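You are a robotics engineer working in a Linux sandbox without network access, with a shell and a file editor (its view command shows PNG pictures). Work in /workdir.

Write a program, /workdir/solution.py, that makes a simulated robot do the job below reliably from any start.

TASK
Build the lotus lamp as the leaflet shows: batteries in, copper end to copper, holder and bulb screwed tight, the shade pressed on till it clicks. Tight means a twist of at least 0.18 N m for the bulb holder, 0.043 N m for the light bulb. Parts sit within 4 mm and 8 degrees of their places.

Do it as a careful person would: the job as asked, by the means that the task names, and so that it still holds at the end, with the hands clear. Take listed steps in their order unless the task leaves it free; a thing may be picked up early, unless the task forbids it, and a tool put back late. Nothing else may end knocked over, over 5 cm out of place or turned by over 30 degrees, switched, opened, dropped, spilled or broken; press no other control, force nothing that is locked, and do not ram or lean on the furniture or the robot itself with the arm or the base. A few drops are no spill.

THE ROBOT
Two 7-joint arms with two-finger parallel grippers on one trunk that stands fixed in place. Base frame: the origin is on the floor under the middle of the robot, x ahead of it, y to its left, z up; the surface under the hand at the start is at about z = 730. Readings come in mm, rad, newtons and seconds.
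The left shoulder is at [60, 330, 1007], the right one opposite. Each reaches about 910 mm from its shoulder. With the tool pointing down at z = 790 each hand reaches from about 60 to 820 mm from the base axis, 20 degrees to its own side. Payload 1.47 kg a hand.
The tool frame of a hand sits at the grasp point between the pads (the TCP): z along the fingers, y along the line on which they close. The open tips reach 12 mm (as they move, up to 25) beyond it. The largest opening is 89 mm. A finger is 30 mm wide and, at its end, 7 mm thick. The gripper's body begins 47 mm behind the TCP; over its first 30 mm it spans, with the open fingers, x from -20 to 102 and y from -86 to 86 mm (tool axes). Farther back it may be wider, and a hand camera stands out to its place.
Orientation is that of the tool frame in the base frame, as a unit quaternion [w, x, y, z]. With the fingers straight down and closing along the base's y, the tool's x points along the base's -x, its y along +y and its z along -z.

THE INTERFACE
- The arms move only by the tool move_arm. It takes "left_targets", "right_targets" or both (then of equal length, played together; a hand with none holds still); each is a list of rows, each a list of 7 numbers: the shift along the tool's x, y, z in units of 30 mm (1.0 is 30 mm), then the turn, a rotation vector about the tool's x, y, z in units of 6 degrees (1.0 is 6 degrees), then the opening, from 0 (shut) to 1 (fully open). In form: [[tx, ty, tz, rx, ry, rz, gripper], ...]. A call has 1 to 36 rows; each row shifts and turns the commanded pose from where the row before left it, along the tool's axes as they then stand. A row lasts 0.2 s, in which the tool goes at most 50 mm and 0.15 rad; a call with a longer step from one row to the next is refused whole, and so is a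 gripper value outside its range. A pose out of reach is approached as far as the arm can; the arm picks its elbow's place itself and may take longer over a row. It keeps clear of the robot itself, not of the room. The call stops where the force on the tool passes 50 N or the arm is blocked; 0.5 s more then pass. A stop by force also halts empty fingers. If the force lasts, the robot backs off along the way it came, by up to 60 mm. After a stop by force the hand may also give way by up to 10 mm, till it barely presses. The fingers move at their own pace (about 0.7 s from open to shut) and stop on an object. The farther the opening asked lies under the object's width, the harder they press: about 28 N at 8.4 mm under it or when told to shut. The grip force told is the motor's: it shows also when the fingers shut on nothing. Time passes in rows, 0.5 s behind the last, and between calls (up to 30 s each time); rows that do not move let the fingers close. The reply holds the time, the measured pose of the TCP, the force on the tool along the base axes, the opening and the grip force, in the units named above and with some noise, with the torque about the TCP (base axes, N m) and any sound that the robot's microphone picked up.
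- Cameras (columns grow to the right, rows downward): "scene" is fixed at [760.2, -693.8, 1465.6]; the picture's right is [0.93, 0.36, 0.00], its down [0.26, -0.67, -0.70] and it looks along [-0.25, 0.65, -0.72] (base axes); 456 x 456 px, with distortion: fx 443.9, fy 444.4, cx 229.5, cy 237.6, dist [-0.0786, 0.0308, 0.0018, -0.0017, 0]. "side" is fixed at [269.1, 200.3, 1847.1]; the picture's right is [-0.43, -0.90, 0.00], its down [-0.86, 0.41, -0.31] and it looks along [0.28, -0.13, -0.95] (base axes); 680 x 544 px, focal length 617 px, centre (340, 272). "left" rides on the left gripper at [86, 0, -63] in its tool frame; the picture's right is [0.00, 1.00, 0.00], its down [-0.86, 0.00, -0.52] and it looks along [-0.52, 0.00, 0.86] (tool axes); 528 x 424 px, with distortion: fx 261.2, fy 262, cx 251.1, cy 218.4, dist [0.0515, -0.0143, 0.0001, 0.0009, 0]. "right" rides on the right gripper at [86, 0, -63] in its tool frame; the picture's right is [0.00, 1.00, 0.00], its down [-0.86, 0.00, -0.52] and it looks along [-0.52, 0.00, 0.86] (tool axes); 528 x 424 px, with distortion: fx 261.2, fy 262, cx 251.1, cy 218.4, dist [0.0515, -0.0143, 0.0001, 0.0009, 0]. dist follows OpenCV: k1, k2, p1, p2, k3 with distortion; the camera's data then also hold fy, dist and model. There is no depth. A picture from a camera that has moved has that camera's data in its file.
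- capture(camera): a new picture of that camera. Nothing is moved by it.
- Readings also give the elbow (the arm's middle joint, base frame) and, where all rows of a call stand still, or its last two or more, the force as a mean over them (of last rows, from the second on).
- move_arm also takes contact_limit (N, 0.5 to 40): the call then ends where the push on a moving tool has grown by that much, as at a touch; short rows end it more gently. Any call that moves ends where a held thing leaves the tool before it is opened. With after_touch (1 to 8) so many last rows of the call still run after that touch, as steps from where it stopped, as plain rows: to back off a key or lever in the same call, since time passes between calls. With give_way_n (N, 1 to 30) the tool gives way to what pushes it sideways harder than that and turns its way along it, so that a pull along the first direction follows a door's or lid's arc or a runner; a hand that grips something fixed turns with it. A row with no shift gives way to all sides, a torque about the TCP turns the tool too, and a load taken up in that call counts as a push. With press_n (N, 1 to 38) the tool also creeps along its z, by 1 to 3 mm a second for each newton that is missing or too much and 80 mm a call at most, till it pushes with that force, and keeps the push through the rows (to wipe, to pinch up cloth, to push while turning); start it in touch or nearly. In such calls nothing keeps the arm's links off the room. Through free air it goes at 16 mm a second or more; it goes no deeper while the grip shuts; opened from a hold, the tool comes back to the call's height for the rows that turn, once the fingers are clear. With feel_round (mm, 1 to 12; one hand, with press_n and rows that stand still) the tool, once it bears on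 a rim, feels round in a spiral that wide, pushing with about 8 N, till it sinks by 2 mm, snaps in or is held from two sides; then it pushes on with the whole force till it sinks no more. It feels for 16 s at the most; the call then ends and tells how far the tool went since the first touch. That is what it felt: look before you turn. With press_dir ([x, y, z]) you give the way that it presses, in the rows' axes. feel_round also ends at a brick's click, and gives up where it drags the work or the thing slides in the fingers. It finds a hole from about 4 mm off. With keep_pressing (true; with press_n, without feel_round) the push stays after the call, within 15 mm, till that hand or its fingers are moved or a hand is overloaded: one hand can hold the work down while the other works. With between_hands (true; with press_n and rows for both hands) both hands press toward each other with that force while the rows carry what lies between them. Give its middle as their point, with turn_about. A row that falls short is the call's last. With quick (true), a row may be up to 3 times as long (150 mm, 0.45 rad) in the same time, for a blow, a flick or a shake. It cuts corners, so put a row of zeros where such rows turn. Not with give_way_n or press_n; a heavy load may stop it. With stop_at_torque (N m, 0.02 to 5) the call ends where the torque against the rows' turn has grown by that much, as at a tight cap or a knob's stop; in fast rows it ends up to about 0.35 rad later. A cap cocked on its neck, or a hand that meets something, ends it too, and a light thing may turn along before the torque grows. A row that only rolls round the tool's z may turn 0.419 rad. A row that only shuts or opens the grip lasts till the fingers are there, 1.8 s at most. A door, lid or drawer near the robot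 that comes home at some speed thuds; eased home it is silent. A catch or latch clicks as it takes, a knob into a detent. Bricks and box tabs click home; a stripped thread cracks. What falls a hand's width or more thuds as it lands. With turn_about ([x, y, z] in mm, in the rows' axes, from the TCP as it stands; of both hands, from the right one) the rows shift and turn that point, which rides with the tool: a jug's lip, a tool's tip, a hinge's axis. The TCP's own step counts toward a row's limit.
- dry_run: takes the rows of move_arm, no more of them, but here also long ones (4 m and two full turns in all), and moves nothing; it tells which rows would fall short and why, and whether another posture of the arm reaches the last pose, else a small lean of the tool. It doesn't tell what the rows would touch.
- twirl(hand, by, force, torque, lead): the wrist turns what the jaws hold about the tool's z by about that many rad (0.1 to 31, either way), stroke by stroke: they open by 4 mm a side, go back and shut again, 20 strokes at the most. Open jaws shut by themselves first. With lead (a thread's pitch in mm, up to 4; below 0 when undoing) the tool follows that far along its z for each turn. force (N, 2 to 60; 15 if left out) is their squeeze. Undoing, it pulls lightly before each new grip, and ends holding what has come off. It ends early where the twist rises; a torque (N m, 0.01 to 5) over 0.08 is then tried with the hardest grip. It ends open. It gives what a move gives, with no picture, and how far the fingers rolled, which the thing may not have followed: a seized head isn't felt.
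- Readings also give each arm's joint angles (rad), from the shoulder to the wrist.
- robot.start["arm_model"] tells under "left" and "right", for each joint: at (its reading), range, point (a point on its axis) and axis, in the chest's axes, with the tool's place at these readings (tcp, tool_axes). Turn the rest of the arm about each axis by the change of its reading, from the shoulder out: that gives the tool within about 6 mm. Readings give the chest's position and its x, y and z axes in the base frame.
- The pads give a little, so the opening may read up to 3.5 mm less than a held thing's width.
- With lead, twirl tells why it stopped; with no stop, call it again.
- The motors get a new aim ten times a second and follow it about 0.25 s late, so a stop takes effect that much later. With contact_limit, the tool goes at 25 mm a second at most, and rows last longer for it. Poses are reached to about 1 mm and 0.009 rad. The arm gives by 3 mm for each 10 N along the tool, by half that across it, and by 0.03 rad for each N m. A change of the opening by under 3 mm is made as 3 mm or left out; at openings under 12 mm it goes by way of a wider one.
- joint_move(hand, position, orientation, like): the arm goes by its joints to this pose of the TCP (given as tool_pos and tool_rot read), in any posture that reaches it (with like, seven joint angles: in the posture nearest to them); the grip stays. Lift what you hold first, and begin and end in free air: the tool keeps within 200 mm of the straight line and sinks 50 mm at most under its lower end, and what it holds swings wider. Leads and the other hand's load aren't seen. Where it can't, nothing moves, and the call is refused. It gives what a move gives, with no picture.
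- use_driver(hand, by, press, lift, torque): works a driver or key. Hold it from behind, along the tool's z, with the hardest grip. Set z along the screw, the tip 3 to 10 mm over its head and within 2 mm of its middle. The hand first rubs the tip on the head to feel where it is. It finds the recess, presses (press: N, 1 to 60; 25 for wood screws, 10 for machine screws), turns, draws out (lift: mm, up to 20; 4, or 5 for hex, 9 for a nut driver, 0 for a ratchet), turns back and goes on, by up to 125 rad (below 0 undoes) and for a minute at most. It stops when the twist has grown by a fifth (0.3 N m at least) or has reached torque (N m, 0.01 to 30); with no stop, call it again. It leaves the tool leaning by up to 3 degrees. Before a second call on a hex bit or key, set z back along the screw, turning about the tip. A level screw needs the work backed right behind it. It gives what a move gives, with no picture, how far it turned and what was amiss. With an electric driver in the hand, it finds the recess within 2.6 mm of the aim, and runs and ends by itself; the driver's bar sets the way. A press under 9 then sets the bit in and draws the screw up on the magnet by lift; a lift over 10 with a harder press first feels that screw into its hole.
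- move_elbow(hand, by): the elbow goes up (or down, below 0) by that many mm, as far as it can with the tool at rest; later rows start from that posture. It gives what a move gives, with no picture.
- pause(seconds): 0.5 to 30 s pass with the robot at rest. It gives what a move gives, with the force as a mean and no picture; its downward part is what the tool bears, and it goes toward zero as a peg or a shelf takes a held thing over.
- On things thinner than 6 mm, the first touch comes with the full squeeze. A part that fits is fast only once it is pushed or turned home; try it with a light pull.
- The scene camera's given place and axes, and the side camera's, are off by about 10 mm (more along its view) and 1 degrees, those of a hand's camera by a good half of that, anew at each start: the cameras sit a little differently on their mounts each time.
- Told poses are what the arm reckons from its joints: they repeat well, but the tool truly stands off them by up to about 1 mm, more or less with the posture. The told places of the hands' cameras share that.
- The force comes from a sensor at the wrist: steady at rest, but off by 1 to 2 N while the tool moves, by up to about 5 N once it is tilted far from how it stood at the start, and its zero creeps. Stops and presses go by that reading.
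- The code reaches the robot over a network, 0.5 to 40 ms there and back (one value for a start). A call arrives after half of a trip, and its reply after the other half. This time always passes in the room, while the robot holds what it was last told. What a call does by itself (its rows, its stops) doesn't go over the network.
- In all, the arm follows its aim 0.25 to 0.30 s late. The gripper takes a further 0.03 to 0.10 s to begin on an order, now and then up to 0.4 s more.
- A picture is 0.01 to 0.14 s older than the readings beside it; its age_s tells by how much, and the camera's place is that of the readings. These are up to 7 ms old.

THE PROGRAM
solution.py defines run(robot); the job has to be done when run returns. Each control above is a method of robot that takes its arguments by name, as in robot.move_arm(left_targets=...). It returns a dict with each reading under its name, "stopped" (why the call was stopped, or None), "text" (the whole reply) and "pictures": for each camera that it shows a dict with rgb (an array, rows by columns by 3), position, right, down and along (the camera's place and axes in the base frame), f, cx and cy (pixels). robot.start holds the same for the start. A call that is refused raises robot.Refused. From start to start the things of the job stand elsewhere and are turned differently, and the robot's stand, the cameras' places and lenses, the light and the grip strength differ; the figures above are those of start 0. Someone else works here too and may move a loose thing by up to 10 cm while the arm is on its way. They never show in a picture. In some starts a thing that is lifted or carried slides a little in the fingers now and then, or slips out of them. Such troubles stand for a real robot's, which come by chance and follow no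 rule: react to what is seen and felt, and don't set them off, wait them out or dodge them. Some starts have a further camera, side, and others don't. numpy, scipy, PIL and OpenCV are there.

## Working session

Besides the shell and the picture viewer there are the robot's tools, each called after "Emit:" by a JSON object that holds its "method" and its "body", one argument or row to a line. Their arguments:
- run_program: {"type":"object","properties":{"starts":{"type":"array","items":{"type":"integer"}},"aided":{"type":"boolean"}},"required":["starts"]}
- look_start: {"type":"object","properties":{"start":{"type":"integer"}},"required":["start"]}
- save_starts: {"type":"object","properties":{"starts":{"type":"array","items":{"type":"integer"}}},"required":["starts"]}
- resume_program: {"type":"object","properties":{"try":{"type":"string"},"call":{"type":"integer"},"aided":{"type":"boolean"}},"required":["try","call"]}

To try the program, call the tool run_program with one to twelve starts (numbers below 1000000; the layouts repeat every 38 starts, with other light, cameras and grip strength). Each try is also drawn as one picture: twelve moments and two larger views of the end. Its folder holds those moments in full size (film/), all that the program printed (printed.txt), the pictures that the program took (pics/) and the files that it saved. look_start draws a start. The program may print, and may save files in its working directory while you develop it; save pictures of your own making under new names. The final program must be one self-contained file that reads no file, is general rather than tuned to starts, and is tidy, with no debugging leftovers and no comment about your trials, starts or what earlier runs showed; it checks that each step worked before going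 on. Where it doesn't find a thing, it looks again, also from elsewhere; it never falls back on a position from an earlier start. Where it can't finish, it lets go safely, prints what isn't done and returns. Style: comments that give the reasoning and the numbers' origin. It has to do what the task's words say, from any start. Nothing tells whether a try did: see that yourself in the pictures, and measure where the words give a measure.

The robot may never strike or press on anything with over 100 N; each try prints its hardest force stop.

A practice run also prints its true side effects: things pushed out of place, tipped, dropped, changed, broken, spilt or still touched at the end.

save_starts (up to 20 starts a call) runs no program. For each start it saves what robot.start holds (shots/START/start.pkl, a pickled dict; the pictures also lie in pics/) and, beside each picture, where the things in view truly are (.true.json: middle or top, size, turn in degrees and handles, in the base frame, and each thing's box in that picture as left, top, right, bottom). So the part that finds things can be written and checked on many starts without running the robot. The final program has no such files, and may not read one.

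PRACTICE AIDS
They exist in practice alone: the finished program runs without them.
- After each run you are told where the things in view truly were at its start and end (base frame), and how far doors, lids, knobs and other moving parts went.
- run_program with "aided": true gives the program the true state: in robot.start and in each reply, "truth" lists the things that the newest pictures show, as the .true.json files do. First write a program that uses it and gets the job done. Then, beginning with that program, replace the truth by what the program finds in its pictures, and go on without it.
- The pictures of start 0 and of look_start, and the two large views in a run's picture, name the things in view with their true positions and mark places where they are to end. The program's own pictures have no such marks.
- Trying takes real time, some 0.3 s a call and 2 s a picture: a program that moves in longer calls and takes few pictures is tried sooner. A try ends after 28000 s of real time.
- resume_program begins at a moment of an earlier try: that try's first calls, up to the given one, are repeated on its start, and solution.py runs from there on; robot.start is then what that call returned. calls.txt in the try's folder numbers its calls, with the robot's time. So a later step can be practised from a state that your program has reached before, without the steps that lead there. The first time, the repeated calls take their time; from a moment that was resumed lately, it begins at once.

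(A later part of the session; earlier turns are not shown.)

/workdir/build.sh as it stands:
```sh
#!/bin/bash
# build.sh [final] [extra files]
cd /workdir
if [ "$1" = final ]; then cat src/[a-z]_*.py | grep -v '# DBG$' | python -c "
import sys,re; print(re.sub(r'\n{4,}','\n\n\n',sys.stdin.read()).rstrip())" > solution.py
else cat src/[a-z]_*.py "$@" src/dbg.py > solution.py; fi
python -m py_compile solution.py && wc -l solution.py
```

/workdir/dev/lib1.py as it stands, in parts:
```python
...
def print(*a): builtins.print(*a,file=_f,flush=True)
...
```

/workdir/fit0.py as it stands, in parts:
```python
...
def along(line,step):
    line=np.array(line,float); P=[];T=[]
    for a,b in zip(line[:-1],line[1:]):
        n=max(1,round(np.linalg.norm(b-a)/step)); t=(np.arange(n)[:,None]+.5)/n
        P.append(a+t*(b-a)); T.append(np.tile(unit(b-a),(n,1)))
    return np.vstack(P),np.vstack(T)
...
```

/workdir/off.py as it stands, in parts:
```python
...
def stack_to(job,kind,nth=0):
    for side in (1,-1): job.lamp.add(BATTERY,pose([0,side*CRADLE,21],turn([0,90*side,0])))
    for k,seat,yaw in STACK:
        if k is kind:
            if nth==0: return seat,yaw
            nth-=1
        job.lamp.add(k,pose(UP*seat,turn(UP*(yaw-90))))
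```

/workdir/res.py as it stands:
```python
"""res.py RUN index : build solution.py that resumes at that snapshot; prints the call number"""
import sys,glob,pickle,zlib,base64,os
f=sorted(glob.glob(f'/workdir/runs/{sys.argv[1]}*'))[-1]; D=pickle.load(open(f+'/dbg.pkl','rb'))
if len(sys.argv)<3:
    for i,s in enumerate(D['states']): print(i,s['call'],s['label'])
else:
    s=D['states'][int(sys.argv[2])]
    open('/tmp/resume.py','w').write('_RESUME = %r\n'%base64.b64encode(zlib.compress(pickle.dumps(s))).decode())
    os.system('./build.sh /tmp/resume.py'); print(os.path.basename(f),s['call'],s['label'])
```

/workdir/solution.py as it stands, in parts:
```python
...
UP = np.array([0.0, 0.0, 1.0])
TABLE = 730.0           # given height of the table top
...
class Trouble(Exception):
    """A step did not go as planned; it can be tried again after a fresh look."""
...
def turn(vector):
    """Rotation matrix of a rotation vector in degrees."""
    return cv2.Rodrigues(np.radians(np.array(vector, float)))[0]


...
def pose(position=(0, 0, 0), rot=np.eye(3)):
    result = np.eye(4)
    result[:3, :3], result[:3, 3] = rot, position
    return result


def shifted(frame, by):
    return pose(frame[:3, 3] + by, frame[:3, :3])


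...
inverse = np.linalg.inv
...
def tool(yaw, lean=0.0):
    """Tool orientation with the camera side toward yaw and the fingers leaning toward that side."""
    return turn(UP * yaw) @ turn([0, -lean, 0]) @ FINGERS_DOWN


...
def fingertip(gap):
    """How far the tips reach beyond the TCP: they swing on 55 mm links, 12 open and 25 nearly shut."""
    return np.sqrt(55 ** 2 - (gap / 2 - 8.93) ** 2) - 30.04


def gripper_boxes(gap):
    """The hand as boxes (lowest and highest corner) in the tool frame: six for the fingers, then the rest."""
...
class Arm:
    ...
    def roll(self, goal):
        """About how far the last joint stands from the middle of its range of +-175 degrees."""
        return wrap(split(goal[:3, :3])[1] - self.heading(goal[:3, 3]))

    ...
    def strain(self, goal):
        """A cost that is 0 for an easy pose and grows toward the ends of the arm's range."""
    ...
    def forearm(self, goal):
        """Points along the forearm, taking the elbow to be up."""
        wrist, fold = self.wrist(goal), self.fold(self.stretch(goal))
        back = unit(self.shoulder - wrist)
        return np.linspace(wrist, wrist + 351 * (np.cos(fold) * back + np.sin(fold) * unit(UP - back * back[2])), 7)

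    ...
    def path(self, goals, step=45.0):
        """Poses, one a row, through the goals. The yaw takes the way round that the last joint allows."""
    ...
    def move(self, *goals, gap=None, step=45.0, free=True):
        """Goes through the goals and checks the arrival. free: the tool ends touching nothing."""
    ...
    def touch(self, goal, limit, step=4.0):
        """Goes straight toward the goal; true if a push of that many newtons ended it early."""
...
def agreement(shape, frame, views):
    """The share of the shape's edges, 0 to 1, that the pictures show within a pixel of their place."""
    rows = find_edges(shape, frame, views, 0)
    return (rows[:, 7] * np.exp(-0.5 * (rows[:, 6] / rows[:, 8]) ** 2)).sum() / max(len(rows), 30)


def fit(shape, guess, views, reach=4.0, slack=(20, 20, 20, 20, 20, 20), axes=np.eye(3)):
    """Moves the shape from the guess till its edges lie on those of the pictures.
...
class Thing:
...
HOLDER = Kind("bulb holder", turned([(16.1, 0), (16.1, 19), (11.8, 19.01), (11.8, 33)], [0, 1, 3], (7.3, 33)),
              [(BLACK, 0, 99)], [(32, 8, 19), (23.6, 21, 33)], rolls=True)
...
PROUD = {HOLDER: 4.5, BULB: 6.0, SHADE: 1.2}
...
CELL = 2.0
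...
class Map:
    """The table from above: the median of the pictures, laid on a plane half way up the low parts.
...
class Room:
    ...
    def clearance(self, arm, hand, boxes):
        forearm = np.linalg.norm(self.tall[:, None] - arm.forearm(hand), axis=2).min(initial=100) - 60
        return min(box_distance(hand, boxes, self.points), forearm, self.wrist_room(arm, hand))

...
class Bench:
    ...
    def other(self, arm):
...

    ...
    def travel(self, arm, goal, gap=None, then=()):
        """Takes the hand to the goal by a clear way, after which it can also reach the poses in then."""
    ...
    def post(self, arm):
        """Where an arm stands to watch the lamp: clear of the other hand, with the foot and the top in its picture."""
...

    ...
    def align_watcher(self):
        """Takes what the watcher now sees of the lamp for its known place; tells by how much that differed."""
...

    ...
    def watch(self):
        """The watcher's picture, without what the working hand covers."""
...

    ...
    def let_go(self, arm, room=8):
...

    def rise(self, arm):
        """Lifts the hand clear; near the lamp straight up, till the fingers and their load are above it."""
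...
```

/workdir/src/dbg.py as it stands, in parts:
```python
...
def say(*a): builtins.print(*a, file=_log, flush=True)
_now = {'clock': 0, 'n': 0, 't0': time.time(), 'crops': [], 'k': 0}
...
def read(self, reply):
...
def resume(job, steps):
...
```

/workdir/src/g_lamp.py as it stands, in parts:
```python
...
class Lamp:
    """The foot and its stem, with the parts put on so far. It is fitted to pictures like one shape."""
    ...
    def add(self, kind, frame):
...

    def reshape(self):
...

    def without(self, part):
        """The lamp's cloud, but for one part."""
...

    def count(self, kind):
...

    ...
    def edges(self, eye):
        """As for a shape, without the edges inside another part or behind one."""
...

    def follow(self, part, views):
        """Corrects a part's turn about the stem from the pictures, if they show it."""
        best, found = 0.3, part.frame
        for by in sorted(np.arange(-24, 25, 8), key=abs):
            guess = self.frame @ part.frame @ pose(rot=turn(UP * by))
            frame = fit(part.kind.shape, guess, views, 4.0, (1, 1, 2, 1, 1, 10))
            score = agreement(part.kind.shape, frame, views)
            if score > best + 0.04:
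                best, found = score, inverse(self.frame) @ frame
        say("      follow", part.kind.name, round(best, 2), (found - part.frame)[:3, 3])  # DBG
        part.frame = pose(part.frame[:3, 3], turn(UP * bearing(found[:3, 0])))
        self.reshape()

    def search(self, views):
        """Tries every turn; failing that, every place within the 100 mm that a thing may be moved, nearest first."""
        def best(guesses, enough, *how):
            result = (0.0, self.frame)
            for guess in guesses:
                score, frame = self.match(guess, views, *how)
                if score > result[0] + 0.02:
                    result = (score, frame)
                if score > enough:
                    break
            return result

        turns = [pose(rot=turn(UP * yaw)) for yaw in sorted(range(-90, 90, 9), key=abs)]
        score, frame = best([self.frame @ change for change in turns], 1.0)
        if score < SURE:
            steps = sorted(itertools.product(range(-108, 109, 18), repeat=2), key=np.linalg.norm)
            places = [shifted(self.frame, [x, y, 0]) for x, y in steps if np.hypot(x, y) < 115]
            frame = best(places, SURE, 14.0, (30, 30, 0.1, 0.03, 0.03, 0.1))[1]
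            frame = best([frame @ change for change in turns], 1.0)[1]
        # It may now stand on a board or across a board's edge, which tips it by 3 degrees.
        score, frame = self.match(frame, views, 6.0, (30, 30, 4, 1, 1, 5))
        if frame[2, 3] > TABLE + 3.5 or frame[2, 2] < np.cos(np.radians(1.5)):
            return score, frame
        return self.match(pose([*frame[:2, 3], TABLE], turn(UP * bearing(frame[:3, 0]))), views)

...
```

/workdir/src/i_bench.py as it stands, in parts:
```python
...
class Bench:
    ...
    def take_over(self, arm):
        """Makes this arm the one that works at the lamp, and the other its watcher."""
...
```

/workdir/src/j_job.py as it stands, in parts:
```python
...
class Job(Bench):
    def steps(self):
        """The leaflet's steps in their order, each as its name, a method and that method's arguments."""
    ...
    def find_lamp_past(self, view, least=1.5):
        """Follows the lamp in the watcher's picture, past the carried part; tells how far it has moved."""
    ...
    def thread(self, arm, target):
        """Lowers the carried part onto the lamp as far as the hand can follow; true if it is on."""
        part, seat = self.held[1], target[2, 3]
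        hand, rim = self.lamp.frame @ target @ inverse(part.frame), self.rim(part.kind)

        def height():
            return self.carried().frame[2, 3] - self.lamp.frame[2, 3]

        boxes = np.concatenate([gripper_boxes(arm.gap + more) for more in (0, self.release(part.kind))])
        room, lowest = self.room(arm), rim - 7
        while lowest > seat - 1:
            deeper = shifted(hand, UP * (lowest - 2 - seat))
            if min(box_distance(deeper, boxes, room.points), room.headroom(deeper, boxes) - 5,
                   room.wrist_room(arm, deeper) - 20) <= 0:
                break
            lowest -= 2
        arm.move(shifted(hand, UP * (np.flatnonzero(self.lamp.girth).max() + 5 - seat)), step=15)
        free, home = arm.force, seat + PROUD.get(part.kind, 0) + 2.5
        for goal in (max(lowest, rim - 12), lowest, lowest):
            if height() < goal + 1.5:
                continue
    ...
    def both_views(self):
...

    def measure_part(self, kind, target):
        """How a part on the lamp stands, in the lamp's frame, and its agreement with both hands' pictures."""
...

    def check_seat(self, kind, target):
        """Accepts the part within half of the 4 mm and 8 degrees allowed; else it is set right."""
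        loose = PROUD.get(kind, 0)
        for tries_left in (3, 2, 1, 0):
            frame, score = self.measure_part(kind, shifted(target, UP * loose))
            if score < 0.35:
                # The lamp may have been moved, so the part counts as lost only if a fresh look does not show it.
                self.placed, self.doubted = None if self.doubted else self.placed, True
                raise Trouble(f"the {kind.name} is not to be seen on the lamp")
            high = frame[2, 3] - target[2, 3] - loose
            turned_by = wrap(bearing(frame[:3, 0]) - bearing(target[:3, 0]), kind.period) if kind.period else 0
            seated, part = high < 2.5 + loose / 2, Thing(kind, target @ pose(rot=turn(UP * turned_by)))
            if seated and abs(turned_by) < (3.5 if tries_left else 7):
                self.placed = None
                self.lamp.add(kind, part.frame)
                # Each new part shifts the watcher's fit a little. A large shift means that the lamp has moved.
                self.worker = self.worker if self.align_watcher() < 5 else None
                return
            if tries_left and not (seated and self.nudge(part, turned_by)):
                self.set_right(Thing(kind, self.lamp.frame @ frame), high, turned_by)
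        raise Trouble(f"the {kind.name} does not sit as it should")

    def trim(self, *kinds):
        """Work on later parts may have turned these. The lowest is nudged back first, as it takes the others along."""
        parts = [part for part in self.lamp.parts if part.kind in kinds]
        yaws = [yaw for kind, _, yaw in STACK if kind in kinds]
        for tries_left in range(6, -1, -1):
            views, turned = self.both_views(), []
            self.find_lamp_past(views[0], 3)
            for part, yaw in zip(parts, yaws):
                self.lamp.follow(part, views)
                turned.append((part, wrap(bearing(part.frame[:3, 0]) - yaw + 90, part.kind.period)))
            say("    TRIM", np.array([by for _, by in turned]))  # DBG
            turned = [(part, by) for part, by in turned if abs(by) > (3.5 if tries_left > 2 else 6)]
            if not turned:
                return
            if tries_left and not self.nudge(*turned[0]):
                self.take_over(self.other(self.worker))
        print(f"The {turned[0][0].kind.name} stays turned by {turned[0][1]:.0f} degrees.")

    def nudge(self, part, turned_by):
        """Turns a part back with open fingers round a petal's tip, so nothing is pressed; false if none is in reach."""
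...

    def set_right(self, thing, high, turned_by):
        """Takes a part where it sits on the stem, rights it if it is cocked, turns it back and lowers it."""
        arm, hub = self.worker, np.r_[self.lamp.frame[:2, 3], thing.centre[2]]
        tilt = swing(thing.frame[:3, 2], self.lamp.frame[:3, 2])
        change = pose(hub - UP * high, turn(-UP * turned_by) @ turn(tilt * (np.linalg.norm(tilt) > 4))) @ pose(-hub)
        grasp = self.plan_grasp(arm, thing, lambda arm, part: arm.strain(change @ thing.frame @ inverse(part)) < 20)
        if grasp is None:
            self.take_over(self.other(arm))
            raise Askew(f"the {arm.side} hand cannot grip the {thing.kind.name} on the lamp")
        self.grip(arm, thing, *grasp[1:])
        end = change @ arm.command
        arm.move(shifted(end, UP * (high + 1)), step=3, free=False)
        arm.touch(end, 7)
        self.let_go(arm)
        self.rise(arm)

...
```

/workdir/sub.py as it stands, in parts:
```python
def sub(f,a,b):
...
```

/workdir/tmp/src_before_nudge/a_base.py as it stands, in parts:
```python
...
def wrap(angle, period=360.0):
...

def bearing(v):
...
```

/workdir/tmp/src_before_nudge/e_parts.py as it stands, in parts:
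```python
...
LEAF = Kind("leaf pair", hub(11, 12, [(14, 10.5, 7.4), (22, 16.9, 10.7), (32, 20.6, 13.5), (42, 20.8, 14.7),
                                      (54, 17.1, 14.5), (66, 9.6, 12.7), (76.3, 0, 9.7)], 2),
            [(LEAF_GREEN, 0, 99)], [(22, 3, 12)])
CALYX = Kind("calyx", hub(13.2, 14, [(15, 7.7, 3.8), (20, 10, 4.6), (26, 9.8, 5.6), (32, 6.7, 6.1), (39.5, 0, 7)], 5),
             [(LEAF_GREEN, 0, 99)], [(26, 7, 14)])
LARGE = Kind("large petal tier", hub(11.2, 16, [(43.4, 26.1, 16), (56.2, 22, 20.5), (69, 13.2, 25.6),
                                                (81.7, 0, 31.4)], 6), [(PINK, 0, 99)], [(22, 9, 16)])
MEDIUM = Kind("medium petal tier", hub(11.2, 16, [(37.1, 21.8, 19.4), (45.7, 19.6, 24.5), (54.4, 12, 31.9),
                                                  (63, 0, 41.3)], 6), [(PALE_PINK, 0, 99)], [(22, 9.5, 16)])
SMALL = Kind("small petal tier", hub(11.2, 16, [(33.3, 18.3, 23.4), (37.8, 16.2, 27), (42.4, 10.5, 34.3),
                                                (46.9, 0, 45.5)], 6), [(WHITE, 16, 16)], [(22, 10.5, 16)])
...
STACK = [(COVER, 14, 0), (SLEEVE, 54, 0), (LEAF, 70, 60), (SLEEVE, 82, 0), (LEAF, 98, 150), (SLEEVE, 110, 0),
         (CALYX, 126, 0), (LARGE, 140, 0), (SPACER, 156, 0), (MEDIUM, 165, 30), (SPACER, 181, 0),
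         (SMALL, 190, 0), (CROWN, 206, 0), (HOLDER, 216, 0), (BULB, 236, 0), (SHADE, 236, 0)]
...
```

View /workdir/runs/063_start271/film.png

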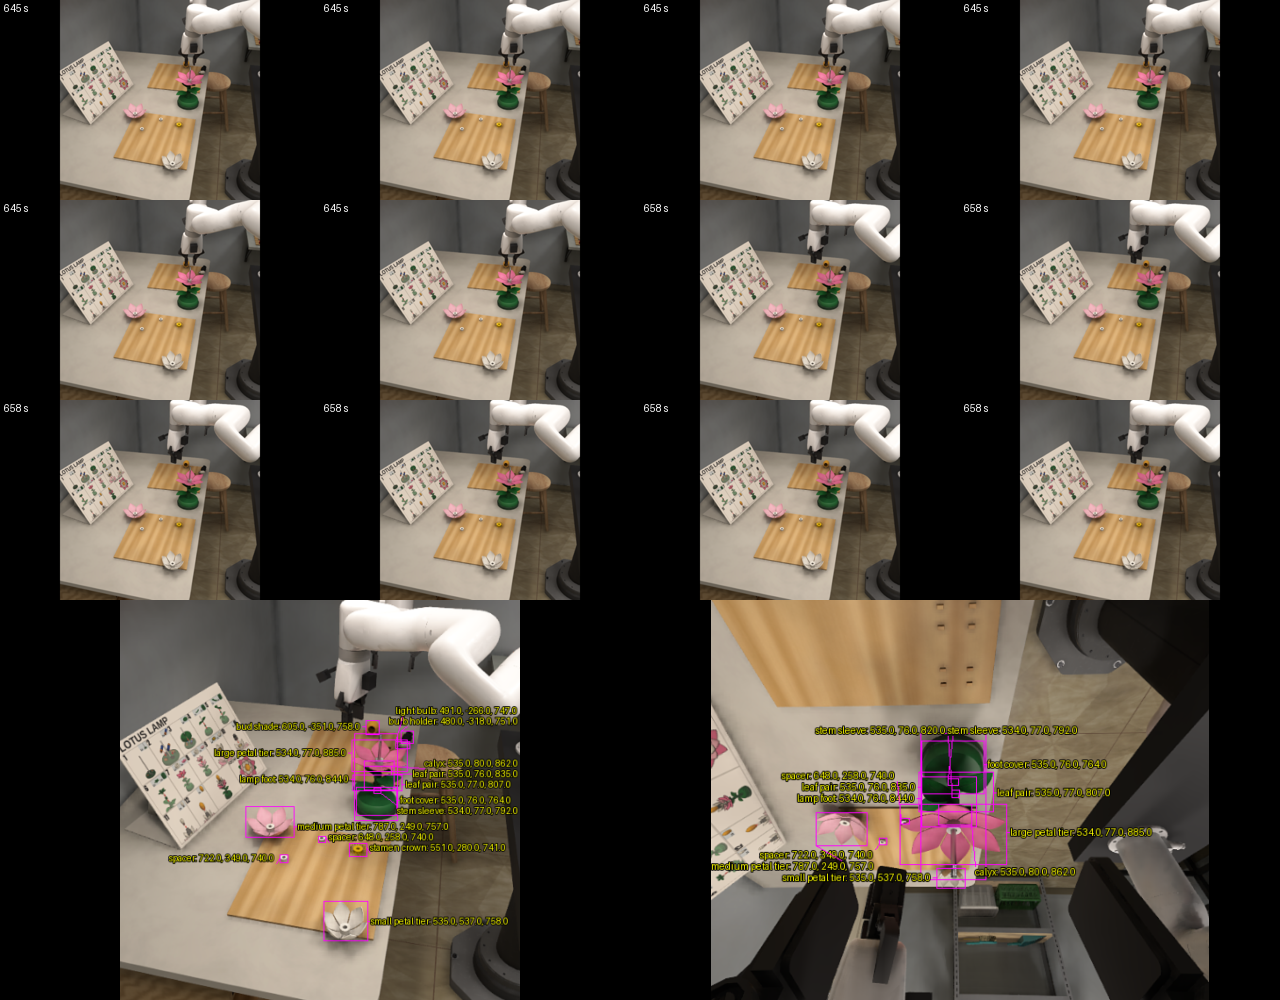

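```bash
cd /workdir && cat > tmp/exp5.py <<'EOF'


def probe(job, kinds):
    parts = [part for part in job.lamp.parts if part.kind in kinds]
    yaws = [yaw for kind, _, yaw in STACK if kind in kinds]
    def state():
        views = job.both_views()
        for part in parts: job.lamp.follow(part, views)
        return np.array([wrap(bearing(part.frame[:3, 0]) - yaw + 90, part.kind.period) for part, yaw in zip(parts, yaws)])
    now = state(); say('STATE', now)
    for arm in job.arms:
        job.take_over(arm)
        for k in range(len(parts))[::-1]:
            for want in (10, 0) if arm is job.arms[0] else (-10, 0):
                ok = job.nudge(parts[k], now[k] - want); before, now = now, state()
                say('RESULT', arm.side, parts[k].kind.name, ok, 'from', before, 'want', want, 'got', now, 'short', round((want - now[k]) * np.sign(want - before[k]), 1))


def run(robot):
    job = Job(robot); resume(job, job.steps())
    probe(job, (LARGE, MEDIUM, SMALL) if job.lamp.count(LARGE) else (LEAF, CALYX))
EOF
cat > resx.sh <<'EOF'
#!/bin/bash
# resx.sh RUN idx extra.py : resume build with an experiment's run()
cd /workdir; python res.py $1 $2 | tail -1; ./build.sh /tmp/resume.py $3
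EOF
chmod +x resx.sh; ./resx.sh 053_start268 9 tmp/exp5.py
```

```text
053_start268 436 the large petal tier at 140 mm
2276 solution.py
```

Emit:
{"method": "resume_program", "body": {
  "try": "053_start268",
  "call": 436
}}

```text
start 268: the program ran to its end; ended at 899 s after 131 calls; force stops 0; side effects: none; picture: runs/064_start268/film.png
truly, at the start (base frame, mm): lamp foot middle [664.0, 141.0, 844.0], turned -68.0 degrees; battery middle [463.0, -3.0, 743.0], turned -94.0 degrees; battery middle [458.0, -68.0, 743.0], turned -94.0 degrees; foot cover middle [573.0, -247.0, 756.0], turned 46.0 degrees; stem sleeve middle [578.0, 12.0, 744.0], turned 121.0 degrees; leaf pair middle [721.0, -96.0, 743.0], turned 103.0 degrees; stem sleeve middle [499.0, 30.0, 744.0], turned -131.0 degrees; leaf pair middle [589.0, -103.0, 743.0], turned -19.0 degrees; stem sleeve middle [428.0, -202.0, 744.0], turned 80.0 degrees; calyx middle [508.0, 407.0, 743.0], turned -89.0 degrees; large petal tier middle [630.0, 561.0, 752.0], turned -12.0 degrees; spacer middle [468.0, 469.0, 740.0], turned 10.0 degrees; medium petal tier middle [653.0, 313.0, 757.0], turned -89.0 degrees; spacer middle [397.0, 490.0, 738.0], turned 152.0 degrees; small petal tier middle [437.0, 597.0, 758.0], turned 49.0 degrees; stamen crown middle [454.0, 319.0, 741.0], turned -170.0 degrees
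truly, at the end (base frame, mm): lamp foot middle [438.0, 102.0, 844.0], turned -25.0 degrees; battery middle [415.0, 113.0, 751.0], turned 155.0 degrees; battery middle [460.0, 91.0, 751.0], turned -25.0 degrees; foot cover middle [438.0, 102.0, 764.0], turned 131.0 degrees; stem sleeve middle [437.0, 101.0, 820.0], turned -173.0 degrees; leaf pair middle [438.0, 101.0, 835.0], turned 123.0 degrees; stem sleeve middle [438.0, 102.0, 792.0], turned 156.0 degrees; leaf pair middle [437.0, 101.0, 807.0], turned 36.0 degrees; stem sleeve middle [438.0, 101.0, 848.0], turned -150.0 degrees; calyx middle [434.0, 100.0, 863.0], turned -169.0 degrees; large petal tier middle [630.0, 561.0, 752.0], turned -12.0 degrees; spacer middle [468.0, 469.0, 740.0], turned 10.0 degrees; medium petal tier middle [653.0, 313.0, 757.0], turned -89.0 degrees; spacer middle [397.0, 490.0, 738.0], turned 152.0 degrees; small petal tier middle [437.0, 597.0, 758.0], turned 49.0 degrees; stamen crown middle [454.0, 319.0, 741.0], turned -170.0 degrees
```

```bash
cd /workdir; grep -vE "follow|lamp 0|skew" runs/064*/log.txt | cut -c1-200; ./resx.sh 053_start268 15 tmp/exp5.py
```

```text
STATE [ 2.32  0.77 -0.3 ]
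    NUDGE calyx -10.3 0 [480.58  82.02 879.03] [ 0. -0. -1.] 4
    nudged  [ 0.3  0.  -0.1]
RESULT left calyx True from [ 2.32  0.77 -0.3 ] want 10 got [1.52 0.58 8.14] short 1.9
    NUDGE calyx 8.1 0 [483.17  88.43 879.03] [ 0. -0. -1.] 12
    nudged  [ 0.3  0.1 -0.2]
RESULT left calyx True from [1.52 0.58 8.14] want 0 got [ 1.84 -0.06  4.73] short 4.7
    NUDGE leaf pair -10.1 1 [483.77  35.64 857.42] [ 0. -0. -1.] -21
    nudged  [0.3 0.  0.1]
RESULT left leaf pair True from [ 1.84 -0.06  4.73] want 10 got [ 2.11  8.73 13.43] short 1.3
    NUDGE leaf pair 8.7 0 [493.5   43.37 857.43] [ 0. -0. -1.] -14
    nudged  [ 0.4  0.  -0.1]
RESULT left leaf pair True from [ 2.11  8.73 13.43] want 0 got [2.39 0.18 6.55] short 0.2
    NUDGE leaf pair -7.6 2 [503.58 150.93 829.41] [ 0. -0. -1.] 58
    nudged  [0.4 0.2 0.1]
RESULT left leaf pair True from [2.39 0.18 6.55] want 10 got [ 8.63  6.72 11.72] short 1.4
    NUDGE leaf pair 8.6 2 [497.95 157.72 829.41] [ 0. -0. -1.] 64
    nudged  [0.4 0.1 0. ]
RESULT left leaf pair True from [ 8.63  6.72 11.72] want 0 got [1.72 0.8  6.12] short 1.7
    NUDGE calyx 16.1 0 [466.48 139.16 879.01] [ 0. -0. -1.] 3
    nudged  [0.  0.5 0.2]
RESULT right calyx True from [1.72 0.8  6.12] want -10 got [ 1.37  0.99 -6.36] short 3.6
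    NUDGE calyx -6.4 0 [473.83 132.05 879.01] [ 0. -0. -1.] -8
    nudged  [0.2 0.3 0. ]
RESULT right calyx True from [ 1.37  0.99 -6.36] want 0 got [1.82 0.64 2.49] short -2.5
    NUDGE leaf pair 10.6 2 [391.54 168.56 857.31] [ 0. -0. -1.] 68
    nudged  [ 0.3  0.3 -0.1]
RESULT right leaf pair True from [1.82 0.64 2.49] want -10 got [ 1.79 -8.34 -5.03] short 1.7
    NUDGE leaf pair -8.3 2 [402.49 174.95 857.32] [ 0. -0. -1.] 60
    nudged  [0.3 0.1 0. ]
RESULT right leaf pair True from [ 1.79 -8.34 -5.03] want 0 got [ 1.87 -1.33  0.84] short 1.3
    NUDGE leaf pair 11.9 8 [503.28 149.58 829.41] [ 0. -0. -1.] -11
    nudged  [ 0.4  0.2 -0.1]
RESULT right leaf pair True from [ 1.87 -1.33  0.84] want -10 got [-7.84 -9.87 -7.8 ] short 2.2
    NUDGE leaf pair -7.8 8 [510.37 137.84 829.42] [ 0. -0. -1.] -20
    nudged  [0.4 0.1 0.2]
RESULT right leaf pair True from [-7.84 -9.87 -7.8 ] want 0 got [ 1.38 -1.17  1.25] short -1.4
end 899 s, call 567, real 1683
053_start268 638 the bulb holder at 216 mm
2276 solution.py
```

Emit:
{"method": "resume_program", "body": {
  "try": "053_start268",
  "call": 638
}}

```text
start 268: the program crashed; ended at 1068 s after 4 calls; force stops 0; side effects: none; picture: runs/065_start268/film.png
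truly, at the start (base frame, mm): lamp foot middle [664.0, 141.0, 844.0], turned -68.0 degrees; battery middle [463.0, -3.0, 743.0], turned -94.0 degrees; battery middle [458.0, -68.0, 743.0], turned -94.0 degrees; foot cover middle [573.0, -247.0, 756.0], turned 46.0 degrees; stem sleeve middle [578.0, 12.0, 744.0], turned 121.0 degrees; leaf pair middle [721.0, -96.0, 743.0], turned 103.0 degrees; stem sleeve middle [499.0, 30.0, 744.0], turned -131.0 degrees; leaf pair middle [589.0, -103.0, 743.0], turned -19.0 degrees; stem sleeve middle [428.0, -202.0, 744.0], turned 80.0 degrees; calyx middle [508.0, 407.0, 743.0], turned -89.0 degrees; large petal tier middle [630.0, 561.0, 752.0], turned -12.0 degrees; spacer middle [468.0, 469.0, 740.0], turned 10.0 degrees; medium petal tier middle [653.0, 313.0, 757.0], turned -89.0 degrees; spacer middle [397.0, 490.0, 738.0], turned 152.0 degrees; small petal tier middle [437.0, 597.0, 758.0], turned 49.0 degrees; stamen crown middle [454.0, 319.0, 741.0], turned -170.0 degrees
truly, at the end (base frame, mm): lamp foot middle [438.0, 102.0, 844.0], turned -24.0 degrees; foot cover middle [438.0, 102.0, 764.0], turned 131.0 degrees; stem sleeve middle [438.0, 102.0, 820.0], turned -171.0 degrees; leaf pair middle [438.0, 102.0, 835.0], turned 125.0 degrees; stem sleeve middle [438.0, 102.0, 792.0], turned 159.0 degrees; leaf pair middle [438.0, 102.0, 807.0], turned 37.0 degrees; calyx middle [435.0, 101.0, 862.0], turned -172.0 degrees; large petal tier middle [438.0, 102.0, 885.0], turned -145.0 degrees; spacer middle [438.0, 102.0, 890.0], turned -95.0 degrees; medium petal tier middle [438.0, 101.0, 915.0], turned -168.0 degrees; spacer middle [438.0, 102.0, 915.0], turned 144.0 degrees; small petal tier middle [437.0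, 597.0, 758.0], turned 49.0 degrees; stamen crown middle [454.0, 319.0, 741.0], turned -170.0 degrees; bulb holder middle [385.0, -266.0, 750.0], turned -126.0 degrees; light bulb middle [385.0, -51.0, 741.0], turned 100.0 degrees; bud shade middle [455.0, -249.0, 768.0], turned 86.0 degrees
Traceback (most recent call last):
  File "solution.py", line 2242, in run
    try: _run(_Counted(robot))
         ~~~~^^^^^^^^^^^^^^^^^
  File "solution.py", line 2189, in run
    probe(job, (LARGE, MEDIUM, SMALL) if job.lamp.count(LARGE) else (LEAF, CALYX))
    ~~~~~^^^^^^^^^^^^^^^^^^^^^^^^^^^^^^^^^^^^^^^^^^^^^^^^^^^^^^^^^^^^^^^^^^^^^^^^^
  File "solution.py", line 2183, in probe
    ok = job.nudge(parts[k], now[k] - want); before, now = now, state()
  File "solution.py", line 2056, in nudge
    self.travel(arm, hands[-2], gap, hands[:2])
    ~~~~~~~~~~~^^^^^^^^^^^^^^^^^^^^^^^^^^^^^^^^
  File "solution.py", line 1405, in travel
    return checked(arm, route, gap)  # DBG
  File "solution.py", line 2274, in checked
    arm.move(*route, gap=gap)
    ~~~~~~~~^^^^^^^^^^^^^^^^^
  File "solution.py", line 247, in move
    raise Trouble(f"the {self.side} hand did not arrive ({self.stopped or 'out of reach'})")
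<run_path>.Trouble: the left hand did not arrive (out of reach)
```

```bash
cd /workdir; grep -vE "follow|lamp 0|skew" runs/065*/log.txt | cut -c1-200; grep follow runs/06[45]*/log.txt | cut -d: -f2 | awk '{print}' | cut -c1-70 | head -90
```

```text
STATE [ 0.61  7.43 -0.24]
    NUDGE small petal tier -10.2 0 [476.38  84.11 978.9 ] [ 0. -0. -1.] 4
end 1068 s, call 642, real 937
      follow leaf pair 0.6 [-0.54 -0.28  0.02]
      follow leaf pair 0.65 [-0.35  0.03 -0.22]
      follow calyx 0.75 [-0.02 -0.49 -0.11]
      follow leaf pair 0.64 [-0.68 -0.51  0.11]
      follow leaf pair 0.65 [ 0.08 -0.38 -0.25]
      follow calyx 0.71 [-0.49 -0.22  0.31]
      follow leaf pair 0.62 [-0.64 -0.57 -0.2 ]
      follow leaf pair 0.65 [-0.2  -0.37  0.34]
      follow calyx 0.72 [-0.72 -0.04  0.31]
      follow leaf pair 0.65 [-0.71 -0.12 -0.57]
      follow leaf pair 0.6 [-0.37 -0.1   0.89]
      follow calyx 0.71 [-1.11 -0.11  0.16]
      follow leaf pair 0.61 [-0.61 -0.17 -0.57]
      follow leaf pair 0.61 [-0.48 -0.09  0.81]
      follow calyx 0.7 [-1.15  0.17 -0.03]
      follow leaf pair 0.66 [-0.08 -0.21 -0.64]
      follow leaf pair 0.68 [ 0.64  0.33 -0.49]
      follow calyx 0.78 [ 0.08  0.32 -0.1 ]
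      follow leaf pair 0.65 [-0.12 -0.12 -0.61]
      follow leaf pair 0.67 [ 0.36  0.32 -0.66]
      follow calyx 0.77 [-0.17  0.11 -0.05]
      follow leaf pair 0.57 [-0.27 -0.39 -0.87]
      follow leaf pair 0.65 [-0.19  0.15 -0.67]
      follow calyx 0.72 [-0.19 -0.51 -0.03]
      follow leaf pair 0.57 [-0.36 -0.36 -1.19]
      follow leaf pair 0.68 [ 0.04  0.71 -0.48]
      follow calyx 0.69 [-0.21 -0.11 -0.25]
      follow leaf pair 0.58 [-0.51  0.45 -0.87]
      follow leaf pair 0.62 [-0.34  0.3  -0.41]
      follow calyx 0.73 [-0.09 -0.14 -0.05]
      follow leaf pair 0.6 [-0.57  0.38 -0.75]
      follow leaf pair 0.65 [-0.32  0.2  -0.76]
      follow calyx 0.73 [-0.69 -0.01 -0.  ]
      follow leaf pair 0.61 [-0.52 -0.19 -1.02]
      follow leaf pair 0.65 [-0.39 -0.37 -1.3 ]
      follow calyx 0.74 [-0.29 -1.01 -0.43]
      follow leaf pair 0.61 [-0.16 -0.15 -0.72]
      follow leaf pair 0.68 [-0.03  0.11 -0.38]
      follow calyx 0.74 [-0.35 -1.06 -0.15]
      follow large petal tier 0.48 [-0.35  0.07 -0.41]
      follow medium petal tier 0.57 [-1.22  0.49 -1.58]
      follow small petal tier 0.3 [0. 0. 0.]
```

```bash
cd /workdir; sed -n '564p;609p;638p' runs/053_start268/calls.txt; tail -6 runs/065*/calls.txt; wc -l runs/065*/calls.txt; cat runs/065*/log.txt | cut -c1-200; grep -E "^==|SEAT" runs/053_start268/log.txt | tail -24 | cut -c1-150; ls runs | tail -3
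```

```text
564 955.4 s capture
609 1036.5 s capture
638 1091.4 s capture
637 1063.3 s capture
638 1063.3 s capture
639 1063.4 s capture
640 1063.4 s capture
641 1065.3 s dry_run
642 1068.3 s move_arm
642 runs/065_start268/calls.txt
      follow large petal tier 0.48 [-0.35  0.07 -0.41]
      follow medium petal tier 0.57 [-1.22  0.49 -1.58]
      follow small petal tier 0.3 [0. 0. 0.]
STATE [ 0.61  7.43 -0.24]
    NUDGE small petal tier -10.2 0 [476.38  84.11 978.9 ] [ 0. -0. -1.] 4
end 1068 s, call 642, real 937
    SEAT large petal tier 0.68 [-0.87  0.51 -1.55] [1.83 1.03 0.74]
== the spacer at 156 mm at 821 s, call 477, real 1942
    SEAT spacer 0.64 [-0.51  0.09  0.3 ] [ 0.21 -0.24  0.  ]
== the medium petal tier at 165 mm at 859 s, call 506, real 2039
    SEAT medium petal tier 0.6 [-0.1   0.16 -1.79] [-0.83  0.96 -0.  ]
== the spacer at 181 mm at 918 s, call 535, real 2448
    SEAT spacer 0.61 [-0.03  0.02 -1.27] [ 0.16  0.13 -0.  ]
== the small petal tier at 190 mm at 955 s, call 564, real 2544
    SEAT small petal tier 0.6 [-0.51  0.3  -1.99] [-0.36  1.15  4.87]
    SEAT small petal tier 0.63 [-0.56  0.09 -1.52] [-0.85  0.2  -0.24]
== the stamen crown at 206 mm at 1036 s, call 609, real 2818
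    SEAT stamen crown 0.72 [-0.24 -0.12  0.37] [ 0.27 -0.74  0.  ]
== the bulb holder at 216 mm at 1091 s, call 638, real 3196
    SEAT bulb holder 0.67 [-0.25  0.17 -0.21] [ 0.89 -1.41  0.12]
== tightening the bulb holder at 1138 s, call 675, real 3278
    SEAT bulb holder 0.73 [-0.66  0.06  0.04] [ 1.1   0.26 -0.03]
== the light bulb at 236 mm at 1256 s, call 684, real 3842
    SEAT light bulb 0.61 [-0.76 -0.04 -0.43] [ 0.7  -0.88  0.04]
== tightening the light bulb at 1290 s, call 712, real 3911
    SEAT light bulb 0.67 [-0.45 -0.44  0.13] [ 0.28 -0.02 -0.  ]
== the shade at 236 mm at 1362 s, call 721, real 4172
    SEAT shade 0.9 [0.58 0.7  0.2 ] [ 0.83 -1.04  0.01]
== pressing the shade home at 1397 s, call 750, real 4240
    SEAT shade 0.92 [ 0.23 -0.01 -0.1 ] [-0.35 -0.44 -0.  ]
063_start271
064_start268
065_start268
```

View /workdir/runs/065_start268/film.png

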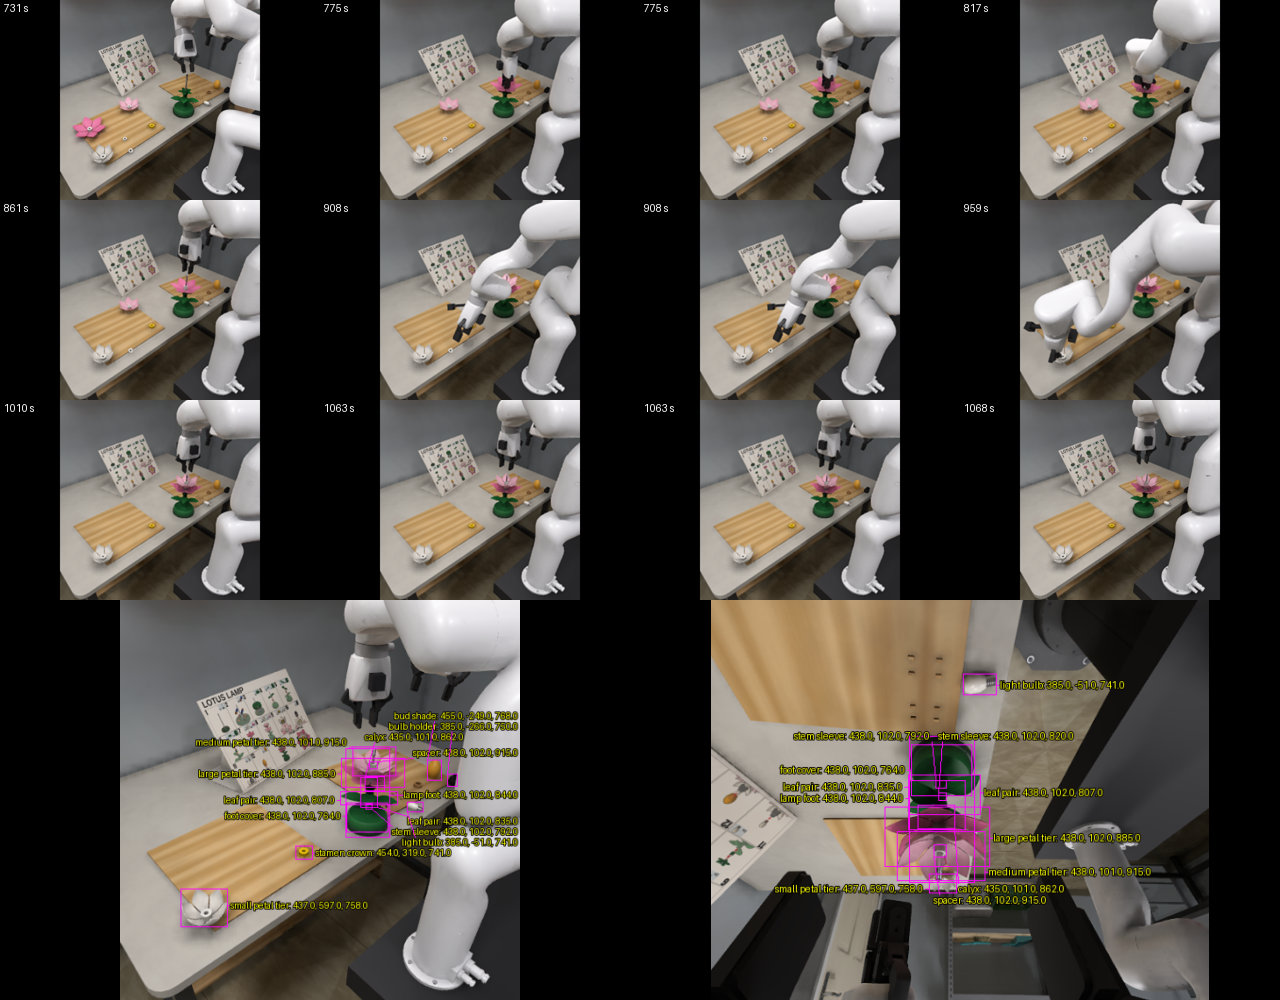

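```bash
cd /workdir && cat > /tmp/e3.py <<'EOF'
import sys,re; sys.path.insert(0,'/workdir')
from sub import sub
s=open('src/j_job.py').read()
a=s.index('    def check_seat(self, kind, target):'); b=s.index('    def set_right(self, thing, high, turned_by):')
s=s[:a]+'''    def check_seat(self, kind, target):
        """Accepts the part within about half of the 4 mm and 8 degrees allowed; else it is set right."""
        loose = PROUD.get(kind, 0)
        for number, allowed in enumerate((3, 3, 4.5, 4.5, 7)):
            frame, score = self.measure_part(kind, shifted(target, UP * loose))
            if score < 0.35:
                # The lamp may have been moved, so the part counts as lost only if a fresh look does not show it.
                self.placed, self.doubted = None if self.doubted else self.placed, True
                raise Trouble(f"the {kind.name} is not to be seen on the lamp")
            high = frame[2, 3] - target[2, 3] - loose
            turned_by = wrap(bearing(frame[:3, 0]) - bearing(target[:3, 0]), kind.period) if kind.period else 0
            seated, part = high < 2.5 + loose / 2, Thing(kind, target @ pose(rot=turn(UP * turned_by)))
            if seated and abs(turned_by) < allowed:
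                self.placed = None
                self.lamp.add(kind, part.frame)
                # Each new part shifts the watcher's fit a little. A large shift means that the lamp has moved.
                self.worker = self.worker if self.align_watcher() < 5 else None
                return
            if allowed < 7 and not (seated and self.nudge(part, turned_by, number > 0)):
                self.set_right(Thing(kind, self.lamp.frame @ frame), high, turned_by)
        raise Trouble(f"the {kind.name} does not sit as it should")

    def trim(self, *kinds):
        """Work on later parts may have turned these. The lowest is nudged back first, as it takes the others along."""
        parts = [part for part in self.lamp.parts if part.kind in kinds]
        yaws, last = [yaw - 90 for kind, _, yaw in STACK if kind in kinds], None
        upset(self, parts)  # DBG
        for allowed in (3.5, 3.5, 3.5, 3.5, 5, 5, 7):
            views = self.both_views()
            self.find_lamp_past(views[0], 3)
            turns = [wrap(self.lamp.follow(part, views) - yaw, part.kind.period) for part, yaw in zip(parts, yaws)]
            say("    TRIM", np.array(turns))  # DBG
            part, turned_by = next((pair for pair in zip(parts, turns) if abs(pair[1]) > allowed), (None, 0))
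            if part is None:
                return
            if allowed < 7 and not self.nudge(part, turned_by, part is last):
                self.take_over(self.other(self.worker))
                part = None
            last = part
        raise Trouble(f"the {last.kind.name} stays turned")

    def nudge_poses(self, arm, part, by, gap):
        """Hand poses for a nudge: high over a petal's tip, astride it, and turned on by that angle; or None."""
        radius, _, height = part.kind.shape.petal[-2]
        # A flat petal meets a finger's edge; a steep one, the finger's end.
        contact = np.array([0, 0, fingertip(gap)] if part.kind is SMALL else [-15, 0, fingertip(gap) - 8])
        room, boxes, options = self.room(arm, lamp=self.lamp.without(part)), gripper_boxes(gap + 6), []
        for spin, lean in itertools.product(np.arange(0, 360, part.kind.period), (-10, 0, 10, 20)):
            petal = self.lamp.frame @ part.frame @ pose(rot=turn(UP * spin))
            astride = pose([radius, 0, height], tool(0, lean)) @ pose(-contact)
            # The 5 mm of play are taken up first, and 1.5 mm more for the finger's rounded edges.
            ends = [petal @ astride, petal @ pose(rot=turn(UP * by)) @ shifted(astride, [0, 6.5 * np.sign(by), 0])]
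            lift = self.lamp.frame[2, 3] + self.lamp.top + 40 - ends[0][2, 3]
            hands = [shifted(hand, UP * up) for up in np.linspace(0, lift, 9) for hand in ends]
            cost = max(arm.strain(hand) for hand in hands) + abs(lean) / 5 + abs(arm.roll(ends[0])) / 30
            options.append((cost, hands))
        for cost, hands in sorted(options, key=lambda option: option[0]):
            if cost < 30 and all(room.clearance(arm, hand, boxes) > 3 for hand in hands):
                return hands[-2], *hands[:2]
        return None

    def nudge(self, part, turned_by, again):
        """Turns a part back by a petal's tip, as a grip on its hub may drag the part below. False if out of reach."""
        arm, gap = self.worker, 2 * (part.kind.shape.petal[-2, 1] + 5)
        # What one nudge has left over shows how far the hand stands off, so the next goes that much farther.
        by = -np.clip(turned_by * (2 if again and abs(turned_by) < 6.5 else 1), -30, 30)
        hands = self.nudge_poses(arm, part, by, gap)
        say("    NUDGE", arm.side, part.kind.name, round(turned_by, 1), round(by, 1), hands and (hands[1][:3, 3], hands[1][:3, 2], round(arm.roll(hands[1]))))  # DBG
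        if hands is None:
            return False
        above, astride, end = hands
        self.travel(arm, above, gap, [astride, end])
        if self.find_lamp_past(self.watch()) < 3:
            arm.move(shifted(astride, UP * 25))
            if arm.touch(astride, 3):
                raise Trouble(f"the fingers met the {part.kind.name}")
            arm.touch(end, 4, 1.5)
            if arm.stopped: say("    nudge stopped", arm.force)  # DBG
            self.let_go(arm, 6)
            self.rise(arm)
        return True

'''+s[b:]
open('src/j_job.py','w').write(s)
s=open('src/g_lamp.py').read()
a=s.index('    def follow(self, part, views):'); b=s.index('    def search(self, views):')
s=s[:a]+'''    def follow(self, part, views):
        """Corrects a part's turn about the stem as far as the pictures show it, and tells that turn."""
        best, found = 0.3, part.frame
        for by in sorted(wrap(np.arange(0, part.kind.period, 8), part.kind.period), key=abs):
            guess = self.frame @ part.frame @ pose(rot=turn(UP * by))
            frame = fit(part.kind.shape, guess, views, 4.0, (1, 1, 2, 1, 1, 10))
            score = agreement(part.kind.shape, frame, views)
            if score > best + 0.04:
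                best, found = score, inverse(self.frame) @ frame
            if best > 0.6:
                break
        say("      follow", part.kind.name, round(best, 2), (found - part.frame)[:3, 3])  # DBG
        part.frame = pose(part.frame[:3, 3], turn(UP * bearing(found[:3, 0])))
        self.reshape()
        return bearing(found[:3, 0])

'''+s[b:]
open('src/g_lamp.py','w').write(s)
sub('src/j_job.py','''        room, lowest = self.room(arm), rim - 7
        while lowest > seat - 1:
''','''        room, lowest = self.room(arm), rim - 7
        # Below the thread it is let go 3 mm short: pressed on the part beneath, it could drag that round.
        while lowest > seat + (4 if seat < 200 else -1):
''')
sub('src/j_job.py','''        raise Trouble(f"the {last.kind.name} stays turned")''','''        raise Trouble("a leaf or petal tier stays turned")''')
EOF
python /tmp/e3.py && cat >> src/dbg.py <<'EOF'
UPSET = True
def upset(job, parts):
    if not UPSET or parts[0].kind is not LARGE or _now.get('upset'): return
    _now['upset'] = True; views = job.both_views()
    say('    BEFORE UPSET', np.array([wrap(job.lamp.follow(p, views) - y + 90, 60) for p, y in zip(parts, (0, 30, 0))]))
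    k = int(job.lamp.frame[0, 3] * 100) % 8
    job.nudge(parts[(2, 2, 1, 0)[k % 4]], 9 if k > 3 else -9, False)
EOF
./build.sh final && python unused.py; awk 'length > 120 {print FNR": "length}' solution.py; ./build.sh
cat > t73.py <<'EOF'
exec(open('/workdir/off.py').read())
def upset(*a): pass
import time
def make(x,y,yaw,upto):
    job=Job(R); job.lamp=Lamp(pose([x,y,TABLE],turn(UP*yaw))); stack_to(job,upto); job.leaflet=np.array([[1200.,0,800]])
    m=job.map=Map.__new__(Map); X,Y=np.meshgrid(np.arange(180,960,CELL),np.arange(-640,820,CELL),indexing='ij'); m.grid=np.dstack([X,Y,np.full(X.shape,TABLE+15)]); m.boards=np.zeros(X.shape,bool); m.table=~m.boards
    return job
rng=np.random.default_rng(0); res={}
t=time.time()
for n in range(14):
    x,y,yaw=rng.uniform(430,620),rng.uniform(20,140),rng.uniform(0,360)
    for kind,upto in ((LEAF,CALYX),(CALYX,LARGE),(LARGE,HOLDER),(MEDIUM,HOLDER),(SMALL,HOLDER)):
        job=make(x,y,yaw,upto); part=[p for p in job.lamp.parts if p.kind is kind][0]; out=''
        for arm in job.arms:
            o=job.other(arm); o.pose=job.post(o); o.elbow=o.forearm(o.pose)[-1]
            h=job.nudge_poses(arm,part,rng.choice([-9,9]),2*(kind.shape.petal[-2,1]+5)); out+='%s'%('-' if h is None else 'ok'[0])
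        res.setdefault(kind.name,[]).append(out)
for k,v in res.items(): print(k,' '.join(v))
print(time.time()-t)
EOF
python t73.py
```

```text
2116 solution.py
unused globals {'run'}
unused attrs set()
2275 solution.py
leaf pair oo oo oo oo oo oo o- o- o- oo oo oo oo oo
calyx oo oo oo oo oo oo oo oo oo oo oo oo oo oo
large petal tier oo oo oo oo oo oo oo oo oo oo oo oo oo oo
medium petal tier oo oo oo oo oo oo oo oo oo oo oo oo oo oo
small petal tier oo oo oo oo oo oo oo oo oo oo oo oo oo oo
14.659182071685791
```

```bash
cd /workdir && python - <<'EOF'
import sys; sys.path.insert(0,'/workdir')
from sub import sub
sub('src/j_job.py','''        # What one nudge has left over shows how far the hand stands off, so the next goes that much farther.
        by = -np.clip(turned_by * (2 if again and abs(turned_by) < 6.5 else 1), -30, 30)''','''        # What one nudge has left over shows how far the hand stands off, so the next makes up for most of that.
        by = -np.clip(turned_by * (1.7 if again and abs(turned_by) < 6.5 else 1), -30, 30)''')
EOF
./build.sh
```

```text
2275 solution.py
```

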